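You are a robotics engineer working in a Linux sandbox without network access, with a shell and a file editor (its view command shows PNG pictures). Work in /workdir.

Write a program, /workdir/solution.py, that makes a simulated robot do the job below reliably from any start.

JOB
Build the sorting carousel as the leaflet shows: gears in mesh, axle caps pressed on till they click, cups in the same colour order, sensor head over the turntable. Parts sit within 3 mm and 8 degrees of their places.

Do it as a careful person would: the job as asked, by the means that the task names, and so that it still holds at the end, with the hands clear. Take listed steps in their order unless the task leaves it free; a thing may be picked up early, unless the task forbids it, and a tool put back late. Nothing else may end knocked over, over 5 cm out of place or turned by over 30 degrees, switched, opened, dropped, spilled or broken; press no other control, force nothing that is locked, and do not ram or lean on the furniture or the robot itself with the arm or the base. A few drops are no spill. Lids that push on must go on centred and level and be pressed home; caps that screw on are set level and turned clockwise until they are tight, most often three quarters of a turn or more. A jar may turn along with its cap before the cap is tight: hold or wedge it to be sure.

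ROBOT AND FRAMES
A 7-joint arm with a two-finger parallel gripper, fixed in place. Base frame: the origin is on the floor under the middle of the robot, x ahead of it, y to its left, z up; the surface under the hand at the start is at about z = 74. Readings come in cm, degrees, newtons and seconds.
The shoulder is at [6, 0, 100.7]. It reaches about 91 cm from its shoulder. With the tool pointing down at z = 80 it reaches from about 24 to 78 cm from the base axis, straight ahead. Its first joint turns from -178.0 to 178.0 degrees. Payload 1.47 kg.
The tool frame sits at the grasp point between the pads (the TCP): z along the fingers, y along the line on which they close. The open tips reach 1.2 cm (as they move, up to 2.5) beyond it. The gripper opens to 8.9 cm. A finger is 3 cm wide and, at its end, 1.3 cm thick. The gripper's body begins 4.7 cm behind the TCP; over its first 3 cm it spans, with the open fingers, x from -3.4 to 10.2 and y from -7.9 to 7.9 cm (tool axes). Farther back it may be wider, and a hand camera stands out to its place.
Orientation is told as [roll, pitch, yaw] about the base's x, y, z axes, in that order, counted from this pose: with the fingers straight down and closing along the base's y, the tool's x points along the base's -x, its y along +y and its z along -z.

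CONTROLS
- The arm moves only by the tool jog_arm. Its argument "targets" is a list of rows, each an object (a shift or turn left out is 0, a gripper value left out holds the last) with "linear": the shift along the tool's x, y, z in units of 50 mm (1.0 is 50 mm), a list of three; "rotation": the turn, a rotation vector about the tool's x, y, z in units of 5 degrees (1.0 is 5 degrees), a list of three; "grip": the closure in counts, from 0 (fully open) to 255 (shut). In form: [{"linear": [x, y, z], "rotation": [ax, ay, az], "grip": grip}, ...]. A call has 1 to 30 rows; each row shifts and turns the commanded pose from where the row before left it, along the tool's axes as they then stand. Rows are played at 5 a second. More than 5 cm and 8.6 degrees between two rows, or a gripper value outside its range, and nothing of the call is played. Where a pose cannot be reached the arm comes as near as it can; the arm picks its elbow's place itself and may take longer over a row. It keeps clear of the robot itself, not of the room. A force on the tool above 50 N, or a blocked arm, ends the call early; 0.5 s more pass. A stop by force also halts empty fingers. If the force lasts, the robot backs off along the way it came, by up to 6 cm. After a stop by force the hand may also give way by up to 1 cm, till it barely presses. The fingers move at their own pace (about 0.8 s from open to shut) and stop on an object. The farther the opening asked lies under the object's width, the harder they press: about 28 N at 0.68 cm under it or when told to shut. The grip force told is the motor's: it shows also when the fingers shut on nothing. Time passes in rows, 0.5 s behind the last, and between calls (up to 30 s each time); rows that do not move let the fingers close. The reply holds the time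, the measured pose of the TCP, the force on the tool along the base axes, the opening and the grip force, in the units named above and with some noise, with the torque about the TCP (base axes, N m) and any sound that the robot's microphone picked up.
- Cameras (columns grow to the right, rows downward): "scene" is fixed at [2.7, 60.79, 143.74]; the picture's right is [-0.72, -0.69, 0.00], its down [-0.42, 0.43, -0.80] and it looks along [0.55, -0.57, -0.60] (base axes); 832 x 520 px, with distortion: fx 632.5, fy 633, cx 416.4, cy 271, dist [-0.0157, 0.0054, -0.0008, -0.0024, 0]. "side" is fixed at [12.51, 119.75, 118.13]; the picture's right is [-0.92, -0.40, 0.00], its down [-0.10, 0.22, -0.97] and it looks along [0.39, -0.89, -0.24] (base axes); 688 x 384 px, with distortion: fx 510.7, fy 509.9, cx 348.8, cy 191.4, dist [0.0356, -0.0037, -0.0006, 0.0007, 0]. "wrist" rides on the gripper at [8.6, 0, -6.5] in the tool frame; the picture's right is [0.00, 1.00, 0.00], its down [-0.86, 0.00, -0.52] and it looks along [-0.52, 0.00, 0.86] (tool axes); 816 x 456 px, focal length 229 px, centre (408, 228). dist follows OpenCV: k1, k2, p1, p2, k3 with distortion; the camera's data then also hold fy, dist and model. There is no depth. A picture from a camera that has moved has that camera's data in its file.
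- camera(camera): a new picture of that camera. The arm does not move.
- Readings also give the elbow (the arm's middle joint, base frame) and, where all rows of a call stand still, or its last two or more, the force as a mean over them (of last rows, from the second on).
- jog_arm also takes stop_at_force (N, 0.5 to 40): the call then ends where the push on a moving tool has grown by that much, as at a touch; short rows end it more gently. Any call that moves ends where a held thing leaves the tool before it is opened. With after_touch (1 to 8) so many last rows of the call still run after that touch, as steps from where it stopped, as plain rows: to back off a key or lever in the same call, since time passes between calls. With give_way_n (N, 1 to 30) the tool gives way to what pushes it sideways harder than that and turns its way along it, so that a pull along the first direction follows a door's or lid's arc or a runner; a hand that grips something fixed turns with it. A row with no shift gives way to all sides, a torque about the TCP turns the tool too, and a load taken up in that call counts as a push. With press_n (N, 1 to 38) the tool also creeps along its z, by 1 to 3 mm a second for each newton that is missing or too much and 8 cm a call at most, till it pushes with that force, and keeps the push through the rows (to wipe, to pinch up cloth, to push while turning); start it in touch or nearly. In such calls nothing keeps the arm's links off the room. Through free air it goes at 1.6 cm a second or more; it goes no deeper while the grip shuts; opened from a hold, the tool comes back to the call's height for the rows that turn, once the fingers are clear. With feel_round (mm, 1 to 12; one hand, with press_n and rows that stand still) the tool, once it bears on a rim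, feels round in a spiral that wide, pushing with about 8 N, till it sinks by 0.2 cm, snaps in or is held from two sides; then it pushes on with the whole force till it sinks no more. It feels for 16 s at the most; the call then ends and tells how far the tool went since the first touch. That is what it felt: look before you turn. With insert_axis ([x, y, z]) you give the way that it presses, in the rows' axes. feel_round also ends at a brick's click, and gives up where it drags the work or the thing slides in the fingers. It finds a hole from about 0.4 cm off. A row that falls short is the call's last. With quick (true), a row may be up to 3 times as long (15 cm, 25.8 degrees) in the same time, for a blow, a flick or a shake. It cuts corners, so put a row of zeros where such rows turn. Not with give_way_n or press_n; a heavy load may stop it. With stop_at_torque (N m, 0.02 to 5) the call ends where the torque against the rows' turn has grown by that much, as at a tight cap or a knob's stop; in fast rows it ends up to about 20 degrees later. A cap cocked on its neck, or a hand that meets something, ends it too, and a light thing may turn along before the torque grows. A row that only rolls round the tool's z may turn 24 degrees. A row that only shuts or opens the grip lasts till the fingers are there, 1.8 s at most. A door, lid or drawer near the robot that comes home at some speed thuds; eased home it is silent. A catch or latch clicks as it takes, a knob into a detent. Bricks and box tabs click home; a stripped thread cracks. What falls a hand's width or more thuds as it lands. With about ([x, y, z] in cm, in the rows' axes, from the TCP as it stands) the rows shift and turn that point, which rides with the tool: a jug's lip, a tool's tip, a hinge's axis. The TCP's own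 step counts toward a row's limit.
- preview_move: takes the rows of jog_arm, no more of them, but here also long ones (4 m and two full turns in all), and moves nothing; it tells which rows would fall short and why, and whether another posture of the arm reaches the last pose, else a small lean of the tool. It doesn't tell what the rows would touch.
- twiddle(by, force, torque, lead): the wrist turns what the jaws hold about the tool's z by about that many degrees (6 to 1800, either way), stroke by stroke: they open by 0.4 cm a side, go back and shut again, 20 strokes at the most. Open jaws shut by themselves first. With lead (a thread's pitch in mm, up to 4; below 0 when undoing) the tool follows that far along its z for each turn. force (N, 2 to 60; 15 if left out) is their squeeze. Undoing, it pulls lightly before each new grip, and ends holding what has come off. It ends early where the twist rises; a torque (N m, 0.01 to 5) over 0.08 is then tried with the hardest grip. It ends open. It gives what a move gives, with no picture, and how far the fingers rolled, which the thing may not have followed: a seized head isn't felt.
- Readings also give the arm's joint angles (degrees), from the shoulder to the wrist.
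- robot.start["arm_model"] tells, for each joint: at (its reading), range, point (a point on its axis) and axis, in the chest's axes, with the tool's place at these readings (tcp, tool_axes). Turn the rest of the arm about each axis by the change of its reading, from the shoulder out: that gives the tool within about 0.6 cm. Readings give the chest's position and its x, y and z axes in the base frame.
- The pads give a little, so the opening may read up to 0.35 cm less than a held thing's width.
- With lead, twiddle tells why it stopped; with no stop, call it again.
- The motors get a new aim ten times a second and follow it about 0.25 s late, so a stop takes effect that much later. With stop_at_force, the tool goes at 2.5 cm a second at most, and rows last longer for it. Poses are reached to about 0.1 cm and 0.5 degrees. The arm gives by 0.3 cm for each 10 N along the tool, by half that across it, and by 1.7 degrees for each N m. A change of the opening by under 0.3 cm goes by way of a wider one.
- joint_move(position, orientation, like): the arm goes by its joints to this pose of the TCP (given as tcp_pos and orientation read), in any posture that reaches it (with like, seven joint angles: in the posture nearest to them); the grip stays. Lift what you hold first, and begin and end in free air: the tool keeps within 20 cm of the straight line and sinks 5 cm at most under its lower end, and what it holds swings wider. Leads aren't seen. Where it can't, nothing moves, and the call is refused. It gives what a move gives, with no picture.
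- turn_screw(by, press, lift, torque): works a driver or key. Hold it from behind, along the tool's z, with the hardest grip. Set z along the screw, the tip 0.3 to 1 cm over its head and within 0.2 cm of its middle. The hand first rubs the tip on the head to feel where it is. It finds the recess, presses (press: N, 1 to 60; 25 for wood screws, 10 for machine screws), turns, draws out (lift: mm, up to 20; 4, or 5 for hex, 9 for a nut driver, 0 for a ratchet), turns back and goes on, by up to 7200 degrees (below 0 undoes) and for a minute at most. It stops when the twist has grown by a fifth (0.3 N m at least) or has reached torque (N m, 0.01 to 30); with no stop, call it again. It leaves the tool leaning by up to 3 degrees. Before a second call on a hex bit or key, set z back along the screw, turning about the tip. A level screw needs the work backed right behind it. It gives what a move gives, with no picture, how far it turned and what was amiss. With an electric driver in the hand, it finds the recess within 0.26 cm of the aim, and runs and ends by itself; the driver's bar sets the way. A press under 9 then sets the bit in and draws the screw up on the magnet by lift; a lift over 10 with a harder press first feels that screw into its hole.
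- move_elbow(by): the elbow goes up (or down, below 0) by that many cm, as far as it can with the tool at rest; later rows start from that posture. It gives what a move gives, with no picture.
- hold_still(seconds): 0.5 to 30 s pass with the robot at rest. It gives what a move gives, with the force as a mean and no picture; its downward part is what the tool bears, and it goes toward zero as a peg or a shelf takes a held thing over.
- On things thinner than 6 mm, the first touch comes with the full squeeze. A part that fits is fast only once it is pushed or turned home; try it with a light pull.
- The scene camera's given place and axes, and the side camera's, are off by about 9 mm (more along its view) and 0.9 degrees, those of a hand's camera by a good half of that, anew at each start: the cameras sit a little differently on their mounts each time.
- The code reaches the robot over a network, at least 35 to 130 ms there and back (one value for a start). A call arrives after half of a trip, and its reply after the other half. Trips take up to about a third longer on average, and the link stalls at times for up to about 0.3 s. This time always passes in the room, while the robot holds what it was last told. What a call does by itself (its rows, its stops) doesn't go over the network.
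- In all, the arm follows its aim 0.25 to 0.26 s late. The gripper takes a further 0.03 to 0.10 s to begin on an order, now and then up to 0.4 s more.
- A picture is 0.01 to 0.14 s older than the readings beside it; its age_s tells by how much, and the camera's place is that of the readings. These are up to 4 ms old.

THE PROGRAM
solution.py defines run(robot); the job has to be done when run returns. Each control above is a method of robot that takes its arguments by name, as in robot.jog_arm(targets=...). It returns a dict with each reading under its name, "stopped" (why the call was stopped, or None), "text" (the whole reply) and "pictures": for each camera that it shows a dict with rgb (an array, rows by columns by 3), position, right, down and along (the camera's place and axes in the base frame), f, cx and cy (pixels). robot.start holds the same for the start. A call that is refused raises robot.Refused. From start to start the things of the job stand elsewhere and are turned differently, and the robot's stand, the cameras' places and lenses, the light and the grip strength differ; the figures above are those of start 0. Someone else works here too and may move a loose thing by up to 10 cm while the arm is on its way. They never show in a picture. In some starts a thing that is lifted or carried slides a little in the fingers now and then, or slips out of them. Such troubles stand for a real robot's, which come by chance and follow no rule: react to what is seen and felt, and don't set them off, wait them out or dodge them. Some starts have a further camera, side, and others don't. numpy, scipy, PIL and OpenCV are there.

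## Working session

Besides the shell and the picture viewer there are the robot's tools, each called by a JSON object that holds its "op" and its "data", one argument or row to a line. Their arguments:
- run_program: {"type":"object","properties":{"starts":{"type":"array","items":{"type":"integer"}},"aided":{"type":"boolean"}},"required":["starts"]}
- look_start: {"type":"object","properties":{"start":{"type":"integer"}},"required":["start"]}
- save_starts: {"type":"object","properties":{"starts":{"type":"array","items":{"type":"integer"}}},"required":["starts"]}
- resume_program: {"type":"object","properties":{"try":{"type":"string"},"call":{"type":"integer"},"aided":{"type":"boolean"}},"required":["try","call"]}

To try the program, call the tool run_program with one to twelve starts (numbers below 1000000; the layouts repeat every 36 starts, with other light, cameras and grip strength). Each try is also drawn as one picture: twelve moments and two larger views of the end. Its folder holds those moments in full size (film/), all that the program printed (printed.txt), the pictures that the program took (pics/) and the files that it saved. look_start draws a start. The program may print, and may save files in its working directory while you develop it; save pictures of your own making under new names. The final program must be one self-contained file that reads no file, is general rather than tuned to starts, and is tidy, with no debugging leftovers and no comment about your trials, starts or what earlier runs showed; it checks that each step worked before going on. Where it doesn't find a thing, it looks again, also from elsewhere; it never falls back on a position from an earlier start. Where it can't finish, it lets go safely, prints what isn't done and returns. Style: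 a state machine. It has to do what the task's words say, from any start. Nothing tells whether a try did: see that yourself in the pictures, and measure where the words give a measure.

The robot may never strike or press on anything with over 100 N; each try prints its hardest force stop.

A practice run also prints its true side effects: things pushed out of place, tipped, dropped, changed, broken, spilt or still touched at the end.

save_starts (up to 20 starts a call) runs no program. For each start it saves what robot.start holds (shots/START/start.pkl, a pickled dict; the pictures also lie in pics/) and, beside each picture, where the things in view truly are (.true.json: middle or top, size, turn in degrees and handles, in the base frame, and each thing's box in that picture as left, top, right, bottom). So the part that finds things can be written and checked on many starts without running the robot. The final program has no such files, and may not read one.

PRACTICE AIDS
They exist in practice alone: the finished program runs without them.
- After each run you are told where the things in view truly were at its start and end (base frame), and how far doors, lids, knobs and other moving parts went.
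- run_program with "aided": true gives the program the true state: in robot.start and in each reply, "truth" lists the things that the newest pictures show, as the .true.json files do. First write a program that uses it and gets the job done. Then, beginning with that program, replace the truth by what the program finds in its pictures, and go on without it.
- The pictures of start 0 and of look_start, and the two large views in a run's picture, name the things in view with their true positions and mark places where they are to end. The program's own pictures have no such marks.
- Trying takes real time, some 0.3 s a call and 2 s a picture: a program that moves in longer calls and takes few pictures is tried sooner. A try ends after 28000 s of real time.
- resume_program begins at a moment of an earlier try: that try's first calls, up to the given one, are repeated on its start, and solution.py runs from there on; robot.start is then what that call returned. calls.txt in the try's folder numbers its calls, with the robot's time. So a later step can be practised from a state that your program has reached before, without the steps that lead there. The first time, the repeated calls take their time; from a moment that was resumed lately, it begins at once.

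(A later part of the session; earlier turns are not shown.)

```bash
cd /workdir && cat src/60_plan.py; cat dev/harness.py dev/build.sh dev/sum.sh dev/lg.sh dev/ed.py
```

```text
# ---------------------------------------------------------------- the leaflet's steps

GEAR_LEVEL = 2.4
SQUARE_LEVEL = 5.28
CAP_DEPTH = 0.9
TURNTABLE_FLOOR = 0.45
HEAD_DEPTH = 1.85


class Step:
    """A part to be put in its place.

    seats(world): the poses that are right for it; entry: how far above them it meets its guide;
    slack: how far above them it may be let go, to slide down its axle by itself;
    mates: the parts on whose turn the seats depend; play: how far it can shift on its seat;
    droop: the angles by which it may hang down there under its own weight.
    """

    def __init__(self, name, kind, seats, entry, slack=0.0, mates=(), play=0.03, droop=(0,)):
        self.name, self.kind, self.seats, self.entry = name, KINDS[kind], seats, entry
        self.slack, self.mates, self.play, self.droop = slack, mates, play, droop


def on_plate(at, z, yaws):
    return lambda world: [world.plate @ standing(at[0], at[1], z, yaw) for yaw in yaws]


def in_mesh(name, driver):
    """The seats at which a gear's teeth stand in the gaps of its driver.

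    The pinion's square is to stand square to the plate when the large gear's does.
    """
    def seats(world):
        line = heading(np.subtract(AXLES[name], AXLES[driver]))
        pitch = KINDS[name].pitch
        phase = (line + world.plate.yaw - world.built[driver].pose.yaw) / KINDS[driver].pitch
        yaws = line + 180 + (phase - 0.5 + np.arange(TEETH[name])) * pitch
        if name == 'pinion':
            off_square = wrap(world.built['large gear'].pose.yaw - world.plate.yaw, 90)
            yaws = yaws[abs(wrap(yaws + off_square * TEETH['large gear'] / TEETH[name], 90)) < 7]
        return on_plate(AXLES[name], GEAR_LEVEL, yaws)(world)
    return seats


def on_square(gear, only_toward=None):
    """The seats on a gear's square; only the one that points nearest to a plate direction, if given."""
    def seats(world):
        yaws = world.built[gear].pose.yaw - world.plate.yaw + np.arange(0, 360, 90)
        if only_toward is not None:
            yaws = [min(yaws, key=lambda yaw: abs(wrap(yaw - only_toward)))]
        return on_plate(AXLES[gear], SQUARE_LEVEL, yaws)(world)
    return seats


def on_turntable(number):
    def seats(world):
        turntable = world.built['turntable'].pose
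        return [turntable @ standing(*SEATS[number], TURNTABLE_FLOOR, yaw) for yaw in ANY_YAW]
    return seats


def on_axle(name, kind, axle, z, seats, **more):
    return Step(name, kind, seats, AXLES[axle][2] - z, **more)


def bush_step(axle):
    return on_axle(f'bush for the {axle}', 'bush', axle, PLATE_TOP, on_plate(AXLES[axle], PLATE_TOP, ANY_YAW), slack=2.0)


def gear_step(name, *mates):
    seats = in_mesh(name, mates[0]) if mates else on_plate(AXLES[name], GEAR_LEVEL, range(0, 360, 90))
    return on_axle(name, name, name, GEAR_LEVEL, seats, slack=0.75, mates=mates)


def cap_step(axle):
    z = AXLES[axle][2] - CAP_DEPTH
    return on_axle(f'cap for the {axle}', 'cap', axle, z, on_plate(AXLES[axle], z, ANY_YAW))


ANY_YAW = range(0, 360, 15)
STEPS = [
    *[bush_step(axle) for axle in AXLES],
    gear_step('large gear'), gear_step('medium gear', 'large gear'),
    gear_step('small gear', 'medium gear'), gear_step('pinion', 'small gear', 'large gear'),
    cap_step('medium gear'), cap_step('small gear'),
    on_axle('turntable', 'turntable', 'large gear', SQUARE_LEVEL, on_square('large gear'), mates=['large gear']),
    on_axle('crank', 'crank', 'pinion', SQUARE_LEVEL, on_square('pinion', only_toward=-90),
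            mates=['pinion'], play=0.1, droop=(0, 5, 10, 15)),
    cap_step('large gear'), cap_step('pinion'),
    *[Step(f'{colour} cup', f'{colour} cup', on_turntable(k), 0.6, mates=['turntable'], play=0.12)
      for k, colour in enumerate(CUP_COLOURS)],
    Step('mast', 'mast', on_plate(SOCKET, PLATE_TOP, range(0, 360, 90)), SOCKET_TOP - PLATE_TOP),
    Step('sensor head', 'sensor head', on_plate(SOCKET, PLATE_TOP + MAST_LENGTH - HEAD_DEPTH, [0]), HEAD_DEPTH,
         play=0.15, droop=(0, 4)),
]


# ---------------------------------------------------------------- choosing a grasp

PICK_ROOM, RELEASE_ROOM = 1.4, 0.7


class Grasp:
    """The tool's pose in a part's own frame, and the part's width between the fingers."""

    def __init__(self, tool, width, cost):
        self.tool, self.width, self.cost = tool, width, cost


def grasps(kind, lying):
    """The ways to hold a part. A lying one is taken at a slant, so that the hand can stand it up.

    The pads' lower corners are behind the part's middle, by less the more the hand leans.
    """
    for side, width, at in kind.grips:
        if lying:
            ways = [(lean, width / 2 - 0.2, abs(lean + 45) / 50) for lean in (-35, -45, -55)]
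        else:
            ways = [(0, 1.5 + off, off ** 2) for off in (0, -0.65, 0.65, -0.95, 0.95)]
            ways += [(lean, 0.25 / np.tan(np.radians(lean)), lean / 25 + (lean / 25) ** 2)
                     for lean in (10, 17, 24, 30, 36, 43)]
        for lean, behind, cost in ways:
            R = np.c_[toward(side), toward(side - 90), -UP] @ turn((0, lean, 0))
            corner = np.array([*at, kind.hold]) - behind * toward(side)
            yield Grasp(Pose(R, corner - R @ (-1.5, 0, tip_reach(width))), width, cost + width / 20)


class Planner:
    """Weighs tool poses by reach and by the room around the hand. From HOPELESS on, a pose won't do."""

    HOPELESS = 10

    def __init__(self, world, but=None):
        self.world, self.known = world, {}
        self.obstacles, self.surroundings = world.obstacles(but), world.surroundings()

    def cost(self, tool, opening):
        key = (*tool.t.round(2), *tool.R.round(2).ravel(), opening)
            cost = max(strain(tool), strain(tool.raised(5)))
            if cost < 40:
                near = self.obstacles[length(self.obstacles - tool.t) < 15]
                cost += 3 * penalty(-clearance(tool, opening, near), -0.8, -0.15)
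                cost += 0.5 * penalty(-clearance(tool, opening, self.surroundings), -4, -0.5)
            self.known[key] = cost

    def placing(self, step, seats, grasp):
        """The best (cost, seat, height above it to let go at) for a part in this grasp."""
        drops = [drop for drop in (0, 0.4, 0.75, 1.3, 2.0) if drop <= step.slack]
        best = (np.inf, None, 0)
        for drop in drops:
            for seat in seats if 1.5 * drop < best[0] else ():
                cost = 1.5 * drop + self.cost(seat.raised(drop) @ grasp.tool, grasp.width + RELEASE_ROOM)
                if cost < best[0]:
                    best = (cost, seat, drop)
        return best

    def picking(self, step, part, now, failed):
        """The best (cost, pose of the part, grasp) for taking a part to its seat, unlike the tool poses that failed."""
        lying = abs(part.pose.R[2, 2]) < 0.7
        options = []
        for pose, grasp in itertools.product(same_poses(part), grasps(part.kind, lying)):
            tool = pose @ grasp.tool
            if abs(tool.R[2, 1]) < 0.1 and tool.R[2, 2] < -0.3:
                cost = grasp.cost + abs(twist_of(tool) - twist_of(now)) / 400
                cost += 2 * sum(length(tool.t - old.t) < 2 and abs(tool.R[:, 1] @ old.R[:, 1]) > 0.85 for old in failed)
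                options.append((cost + self.cost(tool, grasp.width + PICK_ROOM), pose, grasp))
        best, seats = (np.inf, None, None), step.seats(self.world)
        for cost, pose, grasp in sorted(options, key=lambda option: option[0]):
            if cost < best[0]:
                cost += 0.3 * self.cost(back_off(pose @ grasp.tool, 5), grasp.width + PICK_ROOM)
                cost += self.placing(step, seats, grasp)[0]
                if cost < best[0]:
                    best = (cost, pose, grasp)
        return best


def same_poses(part):
    """The part's pose and, for one that is the same at both ends, its pose end for end."""
    if part.kind.name != 'mast':
        return [part.pose]
    return [part.pose, part.pose.turned((0, 0, 180), part.middle)]


# ================= development harness =================
import glob as _glob, json as _json, os as _os, pickle as _pickle, time as _time, traceback as _tb
np.set_printoptions(suppress=True, linewidth=200, precision=2)
_cfg = _json.load(open('/workdir/tmp/cfg.json'))
_logf = open('log.txt', 'w') if '/runs/' in _os.getcwd() else None


def _log(*a):
    print(*a, file=_logf, flush=True)


class _Spy:
    def __init__(self, robot, n=0):
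        self.r, self.start, self.Refused, self.n, self.last = robot, robot.start, robot.Refused, n, robot.start
        self.b = None

    def __getattr__(self, name):
        def call(**k):
            t = _time.time()
            r = getattr(self.r, name)(**k)
            self.n += 1
            if name == 'camera':
                pic = r['pictures'][k['camera']]
                a = self.b.arm
                v = a.view_of(pic)
                _pickle.dump(dict(pic=pic, tool=(v.tool.R, v.tool.t), opening=a.opening, mount=(a.mount.R, a.mount.t), truth=r.get('truth')), open(f'v{self.n:03d}.pkl', 'wb'))
                _log(f'    #{self.n} camera off', v.tool.t - a.pose.t, f'{_time.time() - t:.1f}s')
            else:
                self.last = r
                extra = [l for l in r['text'].split('\n') if l.split(':')[0] not in ('time_s', 'tcp_pos', 'orientation', 'contact_force', 'wrist_torque', 'opening', 'finger_force', 'joint angles', 'elbow', 'chest position', 'chest axes', "joints allow a turn about the tool's z of")]
                opts = {a: b for a, b in k.items() if a not in ('targets', 'insert_axis', 'like', 'position')}
                _log(f'    #{self.n} {name[:4]}', len(k.get('targets', ())), opts or '', 't', r['time_s'], r['tcp_pos'], 'err', np.array(r['tcp_pos']) - self.b.arm.aim.t, 'F', r['contact_force'], 'o', r['opening'], 'j37', r['joint angles'][2], r['joint angles'][6], f'{_time.time() - t:.1f}s', ' | '.join(extra))
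            return r
        return call


def _dump(b, state, spy):
    robot, b.arm.robot = b.arm.robot, None
    step, b.step = b.step, b.step and b.step.name

    class P(_pickle.Pickler):
        def persistent_id(self, o):
            if isinstance(o, Kind):
                return ('kind', o.name)
            if isinstance(o, (Pose, Part, Grasp, World, Arm, Fit)):
                return ('obj', type(o).__name__, id(o), o.__dict__)
    with open(f's{spy.n:03d}.pkl', 'wb') as f:
        P(f).dump((b.__dict__, state, spy.n))
    b.arm.robot, b.step = robot, step


def _load(path, robot):
    objs = {}

    class U(_pickle.Unpickler):
        def persistent_load(self, p):
            if p[0] == 'kind':
                return KINDS[p[1]]
            if p[2] not in objs:
                objs[p[2]] = globals()[p[1]].__new__(globals()[p[1]])
                objs[p[2]].__dict__.update(p[3])
            return objs[p[2]]
    d, state, n = U(open(path, 'rb')).load()
    b = Builder.__new__(Builder)
    b.__dict__.update(d)
    b.step = next((s for s in STEPS if s.name == b.step), None)
    b.arm.robot = robot
    return b, state, n


def _rel(a, c, b):
    m = b.step.kind.shape.middle
    return np.r_[(c.pose(m) - a.pose(m)) @ b.arm.pose.R, turn_between(a.pose.R, c.pose.R) @ b.arm.pose.R[:, 1]]


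def _report(b, name):
    try:
        w = b.world
        if name == 'calibrate':
            return f'match {b.calibration[0].match:.2f} {b.calibration[0].numbers} plate {w.plate.t} {w.plate.yaw:.2f}'
        if name == 'survey':
            return '; '.join(f'{p.kind.name} {p.middle[:2].round(1)} {p.sureness:.2f}' for p in w.loose)
        if name == 'approach':
            t = b.part.pose @ b.grasp.tool
            return f'{b.part.middle} yaw {b.part.pose.yaw:.1f} sure {b.part.sureness:.2f} cost {b.cost:.2f} lean {np.degrees(np.arccos(-t.R[2, 2] * .99999)):.0f} twist {twist_of(t):.0f}'
        if name == 'carry':
            return f'cost {b.cost:.2f} drop {b.drop} twist {twist_of(b.seat @ b.grasp.tool):.0f} still {b.in_hand[0].match:.2f} n={b.in_hand[0].count} {b.in_hand[0].numbers} slid {b.in_hand[1].match:.2f} {_rel(*b.in_hand, b)}'
        if name == 'insert':
            return f'gap {b.gap():.2f}'
        if name == 'check':
            return f'match {[round(f.match, 2) for c in b.checked for f in c]} n={b.checked[-1][0].count} {b.checked[-1][0].numbers}'
        if name == 'finish':
            return '; '.join(f'{k} {f.match:.2f}/{f.count}' for k, f in b.final.items())
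        if name == 'inspect' and b.step.mates:
            return 'match ' + ','.join(f'{m:.2f}/{a:.1f}' for m, a in b.turn_fits)
        if name == 'snap':
            return f'gap {b.gap():.2f}'
    except Exception as e:
        return repr(e)
    return ''


if _cfg.get('patch'):
    exec(open('/workdir/tmp/' + _cfg['patch']).read())


def run(robot):
    spy = _Spy(robot)
    only = _cfg.get('only', {}).get(_os.getcwd().split('start')[-1])
    if only:
        STEPS[:] = [s for s in STEPS if any(s.name.startswith(o) for o in only)]
    _log('began', _time.ctime())
    if robot.start.get('time_s') != 0:
        b, name, spy.n = _load(_cfg['resume'], spy)
        name = _cfg.get('state') or name
    else:
        b, name = Builder(spy), 'find_plate'
    spy.b = b
    t0 = _time.time()
    try:
        while name:
            if name == 'choose' and b.step.name == _cfg.get('stop'):
                break
            t = _time.process_time()
            nxt = b.advance(getattr(b, name)) if hasattr(b, 'advance') else getattr(b, name)()
            _log(f'{name} [{b.step and b.step.name}] ->{spy.n} cpu {_time.process_time() - t:.1f}', _report(b, name))
            name = nxt and nxt.__name__
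            if getattr(b, 'trouble', None):
                _log('TROUBLE', b.trouble)
                b.trouble = None
            _dump(b, name, spy)
    except Exception:
        _log(_tb.format_exc())
        print(_tb.format_exc()[-600:])
    try:
        r = robot.camera(camera='scene')
        if r.get('truth'):
            _pickle.dump(r['truth'], open('end_truth.pkl', 'wb'))
    except Exception:
        pass
    print('real', round(_time.time() - t0), 'calls', spy.n)
#!/bin/bash
# build.sh [cfg-json] : with a config, the development harness is appended
cd /workdir; cat src/*.py > solution.py
if [ -n "$1" ]; then echo "$1" > tmp/cfg.json; cat dev/harness.py >> solution.py; fi
python -m pyflakes solution.py 2>/dev/null | grep -v "redefinition of unused 'run'"; python -c "import solution"
#!/bin/bash
# sum.sh run : one line per step, plus whatever was unusual
python - "$@" <<'PY'
import sys,re
for run in sys.argv[1:]:
    print('==',run); row=''
    for l in open(f'/workdir/runs/{run}/log.txt'):
        l=re.sub(r' +',' ',l.strip()); g=lambda p:(re.search(p,l) or [0,''])[1]
        if l.startswith('calibrate'): print(l[:140])
        elif l.startswith('inspect') and 'match' in l: row+=' I'+g(r'match (\S+)')
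        elif l.startswith('approach'): row+=' A'+g(r'sure (\S+)')+'/c'+g(r'cost (\S+)')+'/l'+g(r'lean (\S+)')
        elif l.startswith('carry'): row+=' C#'+g(r'->(\d+)')+' c'+g(r'cost (\S+)')+' '+g(r'still (\S+)')+'/'+g(r'slid (\S+)')
        elif 'feel_round' in l: row+=' FEEL'
        elif l.startswith('insert'): row+=' g'+g(r'gap (\S+)')
        elif l.startswith('snap'): row+=' s'+g(r'gap (\S+)')
        elif l.startswith('check'): print(g(r'\[(.*?)\]').replace(' for the','').replace(' gear','')+':'+row,'K#'+g(r'->(\d+)'),g(r'match (\[.*?\])').replace(', ',' ')); row=''
        elif l.startswith('TROUBLE'): row+=' !!'+l[8:90]+'!!'
        elif l.startswith(('survey','recover','search','put_down','finish','give_up')): row+=' <'+l.split()[0]+g(r'->(\d+)')+'>'
        elif l.startswith(('Traceback','File')) or 'Error' in l: print(l[:200])
        if 'heard' in l and 'heard: snap' not in l: row+=' #'+g(r'#(\d+)')+' '+g(r'heard: (.*?)( \||$)')
    print(row)
PY
#!/bin/bash
# lg.sh run [from-pattern] [lines] : compact log
f=/workdir/runs/$1/log.txt
sed -e 's/; the commanded pose[^|]*//' -e 's/the force on the tool changed by as much as was asked/FORCE/' -e 's/ j37 [^ ]* [^ ]* [0-9.]*s//' -e "s/{'stop_at_force': \([0-9]*\)}/f\1/" -e 's/jog_ //' -e 's/mean force: [^|]*$//' -e 's/^    //' -e 's/  */ /g' $f | grep -v -e "camera off" -e '^next_step' -e '^release' -e '^pick \[' | { if [ -n "$2" ]; then grep -A${3:-30} -m1 "$2"; else cat; fi; } | cut -c1-${4:-260}
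def sub(f,a,b):
    f='/workdir/'+(f if '/' in f else 'src/'+f); s=open(f).read(); assert s.count(a)==1,(f,a,s.count(a)); open(f,'w').write(s.replace(a,b))
def between(f,a,z,b):
    f='/workdir/'+(f if '/' in f else 'src/'+f); s=open(f).read(); assert s.count(a)==1,(f,a,s.count(a)); i=s.index(a); j=s.index(z,i) if z else len(s); open(f,'w').write(s[:i]+b+s[j:])
```

```bash
cd /workdir && cat src/70_job.py; cat dev/viz.py
```

```text
# ---------------------------------------------------------------- the job, as a state machine

SURVEY = ((0, -24, 20), (-28, -22, 20), (-28, -2, 30), (0, -4, 30), (30, -2, 30), (30, -22, 20))
TROUBLES_PER_STEP = 8


class Builder:
    """Each state is a method that does one thing, checks it and returns the next state.

    find_plate > calibrate > survey, then for each step of the leaflet
    next_step > inspect > choose > approach > pick > carry > insert > (snap, align) > release > check,
    and at last finish. Any trouble leads to recover > (put_down) > search, or to give_up.
    """

    def __init__(self, robot):
        self.arm = Arm(robot)
        self.guess = self.world = None
        self.step = self.part = self.grasp = self.seat = None
        self.drop, self.troubles, self.looks, self.failed = 0.0, 0, 0, []

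    # ------------------------------------------------------------ getting about

    def holding(self):
        return bool(self.grasp) and self.arm.grip == 255 and abs(self.arm.opening + 0.1 - self.grasp.width) < 0.5

    def expect_holding(self):
        if not self.holding():
            raise Trouble('the part has left the fingers')

    def lowest(self, tool):
        """The height of the lowest point of the hand and of what it holds."""
        points = hand_corners(min(self.arm.opening, 2.0))
        if self.holding():
            points = np.vstack([points, self.grasp.tool.inverse()(self.step.kind.shape.corners)])
        return tool(points)[:, 2].min()

    def aloft(self, tool):
        """This tool pose, raised if need be to pass over everything."""
        return tool.raised(max(0, self.world.ceiling - self.lowest(tool)))

    def travel(self, goal):
        """Goes up, across and down. The hand turns nearer to the plate if it lacks room on the way."""
        start, end = self.aloft(self.arm.aim), self.aloft(goal)
        walls = self.world.surroundings()

        def room(poses):
            return min(clearance(pose, WIDEST / 2, walls) for pose in poses)

        across = glide(start, end)
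        if room(across) < min(2.5, room([start, end]) - 0.3):
            middle = self.world.plate((0, -5, 0))
            vias = [pointing(np.r_[middle[:2], pose.t[2]], pose.R[:, 2], twist_of(pose)) for pose in (start, end)]
            across = max(across, glide(start, vias[0]) + glide(*vias) + glide(vias[1], end), key=room)
        up = glide(self.arm.aim, start) if start.t[2] > self.arm.aim.t[2] + 0.05 else []
        down = glide(end, goal) if end.t[2] > goal.t[2] + 0.05 else []
        self.arm.follow(up + [self.aloft(pose) for pose in across] + down)

    def let_go(self):
        """Opens the fingers a little, rises straight up and opens them wide."""
        arm = self.arm
        if self.grasp and arm.grip == 255:
            arm.set_opening(self.grasp.width + RELEASE_ROOM)
        arm.move(self.aloft(arm.aim), 2.5)
        arm.set_opening(WIDEST)

    def look_down_on(self, place, twist=0):
        """A picture taken from nearly straight above a place."""
        tool = self.aloft(pointing(place + 7 * UP, -UP, twist))
        tool = tool.moved(-5 * tool.R[:, 0])
        self.arm.ask_opening(WIDEST)
        self.travel(tool if strain(tool) < 1 else viewpoint(place, 30, twist))
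        return self.arm.look()

    def kinds_left(self):
        return list({step.kind: None for step in STEPS if step.name not in self.world.built})

    def candidates(self):
        return [part for part in self.world.loose if part.kind is self.step.kind]

    # ------------------------------------------------------------ getting to know the place

    def find_plate(self):
        """Looks for the plate in the first picture, and failing that from other places."""
        arm = self.arm
        self.guess = None if self.troubles else find_plate(arm.view_of(arm.robot.start['pictures']['wrist']))
        arm.unwind()
        for direction in (0, 35, -35, 70, -70):
            if not self.guess:
                arm.move(viewpoint(SHOULDER + 45 * toward(direction + 7 * self.troubles), 35, height=30))
                self.guess = find_plate(arm.look())
        if not self.guess:
            raise Trouble('the plate is not to be found')
        return self.calibrate

    def calibrate(self):
        """Measures the plate, and how the camera sits on the hand, from five sides."""
        arm, views = self.arm, []
        place = self.guess.t - (3 + self.troubles) * toward(heading(self.guess.t - SHOULDER))
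        for lean, twist, height in ((30, 0, 17), (0, 130, 15), (10, 60, 19), (10, -60, 19), (0, -130, 15)):
            arm.move(viewpoint(place, lean, twist, height))
            views.append(arm.look())
        fit, mount = self.calibration = calibrate(views, self.guess)
        if fit.match < 0.6:
            raise Trouble('the pictures of the plate do not agree')
        arm.mount = mount
        self.world = World(fit.pose, table_colour_around(views, fit.pose))
        for view in views:
            self.world.note(view, ())
        return self.survey

    def survey(self):
        """Looks over the whole table."""
        for x, y, lean in SURVEY:
            self.arm.move(viewpoint(self.world.plate((x, y, 0)), lean))
            self.world.note(self.arm.look(), self.kinds_left())
        return self.next_step

    # ------------------------------------------------------------ one part

    def next_step(self):
        self.step = next((step for step in STEPS if step.name not in self.world.built), None)
        self.part, self.grasp, self.troubles, self.failed = None, None, 0, []
        return self.inspect if self.step else self.finish

    def inspect(self):
        """Measures the turn of the parts that the next one has to engage."""
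        world, unseen = self.world, list(self.step.mates)
        self.turn_fits = []
        for twist in (0, 70, -70):
            view = unseen and self.look_down_on(world.built[unseen[0]].middle, twist)
            for name in tuple(unseen):
                mate = world.built[name]
                fit = fit_turn(view, mate, world.assembly(but=mate))
                self.turn_fits.append((fit.match, wrap(fit.pose.yaw - mate.pose.yaw, min(mate.kind.period, 90))))
                if fit.match > 0.4:
                    world.turn_built(name, wrap(fit.pose.yaw - mate.pose.yaw, mate.kind.period))
                    unseen.remove(name)
        if unseen:
            raise Trouble(f'the {unseen[0]} is not to be seen in its place')
        return self.choose

    def choose(self):
        """Chooses a part that was seen clearly. Those next to the plate go first, while there is room."""
        if not self.candidates():
            return self.search
        self.part = max(self.candidates(),
                        key=lambda part: min(part.sureness, 0.6) - self.world.off_plate(part.middle) / 200)
        self.looks = 0
        return self.approach

    def plan_pick(self):
        planner = Planner(self.world, self.part)
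        self.cost, self.part.pose, self.grasp = planner.picking(self.step, self.part, self.arm.aim, self.failed)
        return self.part.pose @ self.grasp.tool

    def over(self, tool):
        """The pose from which to look at a part, and to go down to it."""
        return back_off(tool, max(4, self.world.floor + 5.2 - tool(hand_corners(2.0))[:, 2].min()))

    def approach(self):
        """Goes over the part and measures it closely."""
        arm, world = self.arm, self.world
        arm.tidy_elbow()
        tool = self.plan_pick()
        arm.ask_opening(self.grasp.width + PICK_ROOM)
        self.travel(self.over(tool))
        view = arm.look()
        masks = world.note(view, self.kinds_left())
        part = min(self.candidates(), default=None, key=lambda part: length(part.middle - self.part.middle))
        if not part or length(part.middle - self.part.middle) > 3:
            return self.choose
        fit = fit_resting(view, part.kind, part.pose, world.assembly())
        self.part, part.pose, part.sureness = part, fit.pose, judge(view, masks, part.kind, fit)
        if part.sureness < 0.42:
            world.loose.remove(part)
            self.failed.append(tool)
            raise Trouble('the part is not clear to see')
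        over, self.looks = self.over(self.plan_pick()), self.looks + 1
        elsewhere = length(over.t - arm.aim.t) > 1.5 or length(turn_between(over.R, arm.aim.R)) > 25
        if elsewhere and self.looks < 3:
            return self.approach
        if elsewhere:
            self.travel(over)
        return self.pick

    def pick(self):
        """Goes down gently, shuts the fingers and checks the width of what they hold."""
        arm, part = self.arm, self.part
        tool = part.pose @ self.grasp.tool
        self.failed.append(tool)
        arm.ask_opening(self.grasp.width + PICK_ROOM)
        arm.move(back_off(tool, 3.9), 1.5)
        if not arm.creep(tool, 8, 0.5):
            raise Trouble('the fingers met something')
        arm.settle(tool, 0.1)
        arm.set_opening(0)
        if abs(arm.opening + 0.15 - self.grasp.width) > 0.35:
            raise Trouble('nothing of the right width is between the fingers')
        self.failed.pop()
        self.grasp.tool = part.pose.inverse() @ tool.moved((arm.pose.t - tool.t) @ tool.R * (1, 0, 1) @ tool.R.T)
        self.world.take(part)
        self.looks = 0
        return self.carry

    def carry(self):
        """Takes the part over its seat, and looks whether it has slid in the fingers."""
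        arm, step, grasp = self.arm, self.step, self.grasp
        self.cost, self.seat, self.drop = Planner(self.world).placing(step, step.seats(self.world), grasp)
        if self.looks and self.cost > Planner.HOPELESS:
            raise Trouble('the part has slid too far in the fingers')
        self.travel(self.aloft(self.seat @ grasp.tool))
        self.expect_holding()
        view = arm.look()
        still, slid = self.in_hand = fit_held(view, step.kind, grasp.tool.inverse(), arm.opening)
        before, now = view.tool @ grasp.tool.inverse(), slid.pose
        shift = now(step.kind.shape.middle) - before(step.kind.shape.middle)
        across, swing = length(np.cross(shift, unit(now.t - view.camera.t))), length(turn_between(before.R, now.R))
        if slid.match < max(still.match + 0.12, 0.45) or across < 0.15 and swing < 4 or self.looks == 3:
            return self.insert
        grasp.tool = now.inverse() @ view.tool
        self.looks += 1
        return self.carry

    def gap(self):
        """How far the held part is above its seat."""
        return (self.arm.pose @ self.grasp.tool.inverse()).t[2] - self.seat.t[2]

    def insert(self):
        """Lowers the part gently onto its seat, and feels for the way where it catches."""
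        arm, step = self.arm, self.step
        tool = self.seat @ self.grasp.tool
        enough = self.drop + (0.35 if step.kind.name == 'cap' else 0.22)
        arm.move(tool.raised(step.entry + 0.45), 1.5)
        arm.settle(tool.raised(step.entry + 0.45))
        arm.creep(tool.raised(self.drop - 0.2), 7)
        for _ in range(3):
            if self.gap() > enough and self.holding():
                arm.press(12, feel_round=4)
        self.expect_holding()
        if self.gap() > enough + 0.15 or length((arm.pose.t - tool.t)[:2]) > 0.6:
            raise Trouble('the part does not go home')
        return {'cap': self.snap, 'turntable': self.align}.get(step.kind.name, self.release)

    def snap(self):
        """Presses a cap on, a little harder each time, till it is heard to snap."""
        arm = self.arm
        for _ in range(12):
            if 'snap' not in arm.heard and arm.force[2] < 28 and self.gap() > -0.4 and self.holding():
                arm.play([arm.aim.raised(-0.1 * k) for k in (1, 2, 2)])
        snapped = 'snap' in arm.heard
        arm.ease()
        if not snapped:
            raise Trouble('the cap did not snap on')
        return self.release

    def align(self):
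        """Turns the turntable, and the gears with it, to stand as in the leaflet."""
        angle = wrap(self.world.plate.yaw - self.seat.yaw, 90)
        if abs(angle) > 1.5:
            self.arm.ease()
            self.arm.play([self.arm.aim.turned((0, 0, part), self.seat.t) for part in np.linspace(0, angle, 12)],
                          stop_at_torque=0.5)
            self.seat = self.seat @ standing(0, 0, 0, angle)
        return self.release

    def release(self):
        self.world.built[self.step.name] = Part(self.step.kind, self.seat)
        self.let_go()
        return self.check

    def check(self):
        """Looks, if need be from several sides, whether the part sits on its seat."""
        step, world = self.step, self.world
        placed = world.built[step.name]
        self.checked = []
        for twist in (None, 0, 70, -70):
            view = self.arm.look() if twist is None else self.look_down_on(placed.middle, twist)
            seated, *raised = [fit_seated(view, step, self.seat, height, world.assembly(but=placed))
                               for height in (0, 0.5, 1.0)]
            self.checked.append([seated, *raised])
            high = max(raised, key=lambda fit: fit.match)
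            if high.match > max(seated.match + 0.25, 0.6) and high.pose.t[2] > self.seat.t[2] + 0.4:
                break
            if seated.match > 0.45 or step.kind.name == 'cap':
                placed.pose = self.seat @ standing(0, 0, 0, seated.numbers[5])
                return self.next_step
        del world.built[step.name]
        raise Trouble('the part is not to be seen on its seat')

    def finish(self):
        """Takes the hand well clear and looks over the carousel once more."""
        world = self.world
        self.travel(viewpoint(world.plate((0, -12, 0)), 25, height=20))
        view = self.arm.look()
        self.final = {step.name: fit_seated(view, step, world.built[step.name].pose, 0, world.assembly(but=world.built[step.name]))
                      for step in STEPS}
        print('The carousel is built.')

    # ------------------------------------------------------------ when something goes wrong

    def advance(self, state):
        """Runs one state and returns the next."""
        try:
            return state()
        except (Trouble, self.arm.robot.Refused) as trouble:
            print(f'{self.step.name if self.step else "getting ready"}: {trouble}')
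            self.trouble = trouble
            self.troubles += 1
            return self.recover if self.troubles < TROUBLES_PER_STEP else self.give_up

    def recover(self):
        """Frees the hand, and goes on from what is known."""
        if not self.world:
            return self.find_plate
        if self.holding():
            return self.put_down
        self.let_go()
        if not self.step:
            return self.finish if self.world.built else self.survey
        return self.check if self.step.name in self.world.built else self.search

    def put_down(self):
        """Sets the part back where it was taken, to take it anew."""
        tool = self.part.pose @ self.grasp.tool
        self.travel(self.aloft(tool))
        self.arm.move(tool.raised(4), 2.5)
        self.arm.creep(tool.raised(-0.1), 4, 0.5)
        self.let_go()
        return self.search

    def search(self):
        """Looks for the part below the hand, where it last lay, and then all over, each time from other places."""
        world, twist = self.world, 35 * ((self.troubles + 1) % 3 - 1)
        self.grasp = None
        for place in [self.arm.pose.t] + ([self.part.middle] if self.part else []):
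            world.note(self.look_down_on(np.r_[place[:2], world.floor], twist), self.kinds_left())
            if any(length((part.middle - place)[:2]) < 15 for part in self.candidates()):
                return self.inspect
        for x, y, lean in SURVEY:
            shift = 6 * toward(140 * self.troubles + 180)
            self.travel(viewpoint(world.plate((x, y, 0) + shift), lean, twist, 15))
            world.note(self.arm.look(), self.kinds_left())
            if self.candidates():
                return self.inspect
        raise Trouble('the part is not to be found')

    def give_up(self):
        """Sets down what is held, takes the hand clear and tells what is not done."""
        for action in (self.put_down,) * self.holding() + (self.let_go,) * bool(self.world):
            try:
                action()
            except (Trouble, self.arm.robot.Refused) as trouble:
                print(f'while giving up: {trouble}')
        built = self.world.built if self.world else ()
        print('Not done:', ', '.join(step.name for step in STEPS if step.name not in built) or 'the last look')


def run(robot):
    builder = Builder(robot)
    state = builder.find_plate
    while state:
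        state = builder.advance(state)
import sys; sys.path.insert(0,'/workdir'); sys.path.insert(0,'/workdir/dev')
import pickle, numpy as np, cv2
import solution as S
from solution import *
np.set_printoptions(suppress=True,linewidth=200,precision=3)
def mkview(pic,mount,opening=8.87):
    C=Rotation.from_matrix(np.stack([pic['right'],pic['down'],pic['along']],1)).as_matrix()
    return View(pic,Pose(C,pic['position'])@GIVEN_MOUNT.inverse(),opening,mount)
def loadv(run,names,mount): return [mkview(pickle.load(open(f'{run}/{n}.pkl','rb'))['pic'],mount) for n in names]
def overlay(view,shape,pose,size=300,half=None,others=(),text=''):
    own,nrm,sh=view.edges(shape,pose,others)
    px=view.project(pose(shape.corners)); c=(px.min(0)+px.max(0))/2; half=half or min(300,np.ptp(px,axis=0).max()/2*1.15+4)
    k=size/2/half
    M=np.array([[k,0,size/2-k*c[0]],[0,k,size/2-k*c[1]]])
    im=cv2.warpAffine(view.rgb,M,(size,size),flags=cv2.INTER_CUBIC).clip(0,255).astype(np.uint8)[:,:,::-1].copy()
    if len(own):
        q=view.project(pose(own)); m,w,_=view.nearest_edges(q,nrm,sh,1.5)
        for p,mm,ww in zip(q*k+M[:,2],m,w):
            cv2.circle(im,tuple((p*16).astype(int)),12,(255,255,0) if abs(mm)<.8 and ww>.25 else (255,0,255),-1,cv2.LINE_AA,4)
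    cv2.putText(im,text,(2,12),0,0.4,(0,0,255),1,cv2.LINE_AA)
    return im
def grid(ims,cols,out='/workdir/tmp/a.png'):
    ims=list(ims)
    while len(ims)%cols: ims.append(np.zeros_like(ims[0]))
    cv2.imwrite(out,np.vstack([np.hstack(ims[i:i+cols]) for i in range(0,len(ims),cols)]))
def loadrun(path):
    d=pickle.load(open(path,'rb')); return View(d['pic'],Pose(*d['tool']),d['opening'],Pose(*d['mount']))
def crop(view,point,half=80,size=400,text=''):
    c=view.project(np.array(point,float)); k=size/2/half
    M=np.array([[k,0,size/2-k*c[0]],[0,k,size/2-k*c[1]]])
    im=cv2.warpAffine(view.rgb,M,(size,size),flags=cv2.INTER_CUBIC).clip(0,255).astype(np.uint8)[:,:,::-1].copy()
    cv2.putText(im,text,(2,12),0,0.4,(0,0,255),1,cv2.LINE_AA); return im
def state(path):
    return S._load(path,None)[0]
```

```bash
cd /workdir && ls runs | tail -20; dev/sum.sh 015_start1 015_start6 015_start7 015_start18 | cut -c1-200
```

```text
008_start0
009_start0
010_start0
010_start4
011_start0
011_start4
012_start0
012_start4
013_start1
013_start2
013_start3
013_start5
014_start1
014_start3
014_start5
014_start6
015_start1
015_start18
015_start6
015_start7
== 015_start1
calibrate [None] ->11 cpu 2.0 match 0.88 [ 1.5 0.18 -2.9 -0.36 0.27 0.32 -0.55 0.18 -0.91] plate [ 66. -10.32 74. ] -89.90
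bush large: <survey23> A0.89/c2.68/l10 C#33 c2.10 0.50/0.73 FEEL g0.62 K#44 [0.85 0.82 0.62]
bush medium: A0.86/c0.94/l0 C#51 c0.97 0.52/0.74 g0.16 K#61 [0.87 0.51 0.55]
bush small: A0.88/c0.94/l0 C#70 c0.70 0.49/0.72 g0.10 K#78 [0.67 0.41 0.5]
bush pinion: A0.97/c0.94/l0 C#85 c0.70 0.58/0.67 FEEL g-0.11 K#96 [0.72 0.59 0.64]
large: A0.69/c0.69/l10 C#105 c0.00 0.77/0.80 g0.00 K#112 [0.69 0.71 0.2]
medium: I0.76/-0.3 A0.96/c2.09/l17 C#122 c0.00 0.80/0.80 g-0.00 K#128 [0.93 0.92 0.27]
small: I0.80/-0.2 A0.89/c4.96/l30 C#139 c1.40 0.79/0.79 FEEL g0.00 K#147 [0.86 0.84 0.74]
pinion: I0.79/-0.2,0.81/0.0 A0.77/c0.35/l0 C#160 c0.06 0.69/0.84 C#163 c0.00 0.79/0.78 FEEL g-0.15 K#171 [0.7 0.45 0.36]
cap medium: A0.73/c7.85/l30 A0.68/c6.47/l0 A0.72/c7.90/l30 C#186 c1.29 0.81/1.00 g0.06 s-0.03 K#196 [0.84 0.65 0.59]
cap small: A0.96/c1.46/l0 C#204 c1.37 0.88/1.00 g0.09 s-0.06 K#217 [0.59 0.4 0.39]
turntable: I0.70/0.1 A0.78/c0.70/l10 C#226 c0.00 0.65/0.65 g0.04 K#232 [0.79 0.79 0.77]
crank: I0.67/0.1 A0.70/c0.88/l10 C#241 c0.11 0.56/0.56 FEEL g-0.02 K#251 [0.66 0.64 0.41]
cap large: A0.78/c1.27/l10 C#258 c0.47 0.91/0.94 g0.09 s-0.02 K#273 [0.97 0.98 0.38]
cap pinion: A1.00/c0.86/l0 C#282 c0.82 0.93/1.00 g0.08 s-0.02 K#290 [0.54 0.39 0.4]
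red cup: I0.60/-0.0 A0.79/c0.91/l0 C#303 c0.37 0.63/0.72 FEEL g-0.07 K#312 [0.89 0.93 0.22]
green cup: I0.64/-1.2 A0.71/c0.91/l0 C#321 c0.72 0.62/0.77 g0.06 K#328 [0.61 0.66 0.17]
blue cup: I0.59/-0.2 A0.81/c0.91/l0 C#339 c0.68 0.61/0.71 g0.01 K#347 [0.69 0.64 0.21]
yellow cup: I0.49/0.4 A0.80/c0.91/l0 C#358 c0.72 0.75/0.76 FEEL g-0.09 !!the part does not go home!! <recover361> <put_down367> <search369> I0.50/-16.0 A0.82/c0.91/l0 C#382 c0.87 0.85/0.81 FEEL g-0.09
mast: A0.85/c0.13/l45 C#402 c0.00 0.86/0.86 g0.00 K#409 [0.58 0.56 0.52]
sensor head: A0.94/c0.13/l0 C#418 c0.00 0.81/0.81 g0.00 K#424 [0.95 0.94 0.42]
 <finish426>
== 015_start6
calibrate [None] ->11 cpu 2.0 match 0.77 [ 0.99 0.57 -0.13 -0.47 -0.23 0.46 0.25 0.28 -1.32] plate [60.99 9.57 74. ] -90.13
bush large: <survey23> A0.77/c2.69/l10 C#30 c1.99 0.68/0.69 g0.96 K#36 [0.88 0.94 0.62]
bush medium: A0.89/c0.94/l0 C#43 c0.72 0.76/0.77 g0.25 K#49 [0.86 0.77 0.62]
bush small: A0.92/c0.94/l0 C#56 c0.94 0.76/0.81 g0.33 K#62 [0.83 0.71 0.61]
bush pinion: A0.74/c0.97/l0 C#69 c0.78 0.60/0.70 g0.14 K#76 [0.77 0.46 0.53]
large: A0.68/c0.13/l0 C#84 c0.00 0.64/0.65 g-0.02 K#90 [0.75 0.76 0.21]
medium: I0.64/-0.0 A0.86/c0.78/l0 C#101 c0.00 0.92/0.93 g0.00 K#108 [0.83 0.83 0.29]
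small: I0.80/-0.2 A0.83/c2.77/l10 C#118 c1.66 0.80/0.80 g-0.02 K#124 [0.81 0.84 0.31]
pinion: I0.85/-0.5,0.71/-0.1 A0.64/c0.66/l0 C#133 c0.11 0.79/0.85 g-0.01 K#139 [0.59 0.55 0.32]
cap medium: A0.61/c3.11/l17 C#146 c1.05 0.82/0.84 g0.09 s-0.04 K#155 [0.92 0.51 0.43]
cap small: A0.82/c1.46/l0 C#162 c1.13 0.85/1.00 g0.08 s-0.02 K#172 [0.79 0.46 0.36]
turntable: I0.63/0.2 A0.83/c2.89/l30 C#181 c0.00 0.66/0.69 g0.02 K#187 [0.89 0.88 0.87]
crank: I0.59/-0.5 A0.70/c0.76/l10 C#196 c0.04 0.49/0.59 g-0.03 K#202 [0.65 0.63 0.34]
cap large: A0.94/c1.27/l10 C#210 c0.55 1.00/1.00 g0.08 s-0.01 K#219 [1.0 1.0 0.32]
cap pinion: A1.00/c0.86/l0 C#226 c1.08 0.70/1.00 g0.09 s0.00 K#236 [0.25 0.26 0.12]
red cup: I0.59/-0.1 A0.76/c0.91/l0 C#245 c0.48 0.47/0.69 g0.03 K#255 [0.74 0.74 0.33]
green cup: I0.58/-0.1 A0.65/c0.92/l0 C#264 c1.02 0.71/0.71 g0.02 K#270 [0.61 0.61 0.18]
blue cup: I0.54/-0.6 A0.72/c0.91/l0 C#279 c0.77 0.56/0.65 g0.03 K#285 [0.67 0.64 0.13]
yellow cup: I0.49/1.1 A0.77/c0.93/l0 C#296 c0.92 0.37/0.69 g0.04 K#303 [0.74 0.71 0.33]
mast: A0.47/c0.53/l45 C#311 c0.13 0.38/0.86 C#311 c13.48 0.38/0.86 !!the part has slid too far in the fingers!! <recover311> <put_down318> <search334> A0.51/c0.52/l45 C#342 c0.12 0.77/0.80 g-0.01 K#34
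sensor head: A0.88/c0.12/l0 C#356 c0.00 0.69/0.69 g0.04 K#362 [0.76 0.79 0.57]
 <finish364>
== 015_start7
calibrate [None] ->11 cpu 2.0 match 0.95 [ 0.02 0.13 -3.23 -0.22 -0.3 0.52 0.34 -0.45 0.14] plate [66.02 -5.37 74. ] -90.23
bush large: <survey23> A0.76/c2.69/l10 C#30 c2.03 0.62/0.74 g1.23 K#36 [0.82 0.63 0.62]
bush medium: A0.87/c0.94/l0 C#44 c0.97 0.76/0.77 FEEL g-0.09 K#52 [0.87 0.52 0.48]
bush small: A0.95/c0.94/l0 C#59 c0.78 0.74/0.81 g0.13 K#66 [0.77 0.52 0.55]
bush pinion: A0.89/c0.94/l0 C#73 c0.91 0.53/0.79 g0.21 K#80 [0.83 0.46 0.47]
large: A0.78/c0.69/l10 C#87 c0.00 0.76/0.76 g0.03 K#93 [0.79 0.79 0.25]
medium: I0.83/-0.0 A0.95/c4.36/l30 C#104 c0.70 0.87/0.87 g0.16 K#111 [0.97 0.97 0.49]
small: I0.95/0.0 A0.94/c2.36/l10 C#120 c1.27 0.84/0.83 g0.02 K#128 [0.93 0.49 0.26]
pinion: I0.92/-0.2,0.89/-0.1 A0.82/c0.45/l0 C#137 c0.00 0.78/0.85 g-0.03 K#144 [0.77 0.78 0.35]
cap medium: A1.00/c1.46/l0 C#151 c1.70 1.00/1.00 g0.07 s-0.01 K#161 [1.0 1.0 0.32]
cap small: A1.00/c1.46/l0 C#169 c1.19 1.00/1.00 g0.00 s-0.11 K#180 [0.56 0.2 0.26]
turntable: I0.84/0.1 A0.84/c1.80/l17 C#189 c0.00 0.35/0.35 FEEL g0.03 K#197 [0.77 0.77 0.25]
crank: I0.79/0.6 A0.72/c0.76/l10 C#208 c0.09 0.58/0.60 g0.00 K#217 [0.75 0.76 0.42]
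cap large: A1.00/c1.26/l10 C#225 c0.87 1.00/1.00 g0.09 s-0.01 K#235 [0.99 0.41 0.4]
cap pinion: A1.00/c0.86/l0 C#242 c1.02 1.00/1.00 g0.12 s0.01 K#252 [0.6 0.42 0.35]
red cup: I0.75/-0.0 A0.91/c0.91/l0 C#261 c0.72 0.58/0.65 g0.04 K#269 [0.69 0.79 0.17]
green cup: I0.72/-1.1 A0.76/c0.91/l0 #277 thud C#277 c0.41 0.58/0.65 !!the arm did not get there (stopped in row 14: the held thing left the tool; the co!! <recover280> <search282> I0.73/0.0 A0.77/c0.
blue cup: I0.68/0.6 A0.74/c0.91/l0 C#310 c0.82 0.72/0.69 g0.07 K#316 [0.9 0.28 0.26]
yellow cup: I0.59/0.7 A0.83/c0.91/l0 C#326 c0.48 0.81/0.79 g0.04 K#333 [0.94 0.94 0.38]
mast: <search337> A0.93/c0.20/l45 C#345 c0.00 0.89/0.80 FEEL g-0.03 K#353 [0.63 0.75 0.52]
sensor head: A0.97/c0.12/l0 C#362 c0.00 0.80/0.80 g0.04 K#369 [0.91 0.84 0.39]
 <finish371>
== 015_start18
calibrate [None] ->11 cpu 1.6 match 0.96 [ 0.48 0.15 3.15 -0.42 -0.14 -0.25 0.26 0.07 0.1 ] plate [ 65.98 -10.35 74. ] -89.85
bush large: <survey23> A0.91/c2.69/l10 C#30 c2.20 0.74/0.80 g0.98 K#36 [0.85 0.75 0.67]
bush medium: A0.91/c0.94/l0 C#43 c0.94 0.86/0.88 g0.17 K#49 [0.69 0.5 0.5]
bush small: A0.91/c0.94/l0 C#57 c0.76 0.78/0.83 g0.31 K#64 [0.83 0.57 0.62]
bush pinion: A0.98/c0.94/l0 C#71 c0.83 0.81/0.81 g0.06 K#77 [0.83 0.51 0.55]
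large: A0.82/c0.69/l10 C#84 c0.00 0.85/0.86 g-0.02 K#90 [0.85 0.86 0.26]
medium: I0.85/-0.0 A0.94/c6.51/l36 C#100 c1.70 0.83/0.84 g0.60 K#107 [0.97 0.99 0.87]
small: I0.93/-0.1 A0.95/c2.30/l10 C#117 c1.86 0.92/0.92 g0.00 K#124 [0.95 0.95 0.27]
 I0.87/0.0,0.86/-0.0 A0.83/c1.28/l17 #132 thud C#132 c0.00 0.92/0.92 !!the arm did not get there (stopped in row 15: the held thing left the tool; the co!! <recover135> <search149> I0.93/0.0,0.86/0.0 
```

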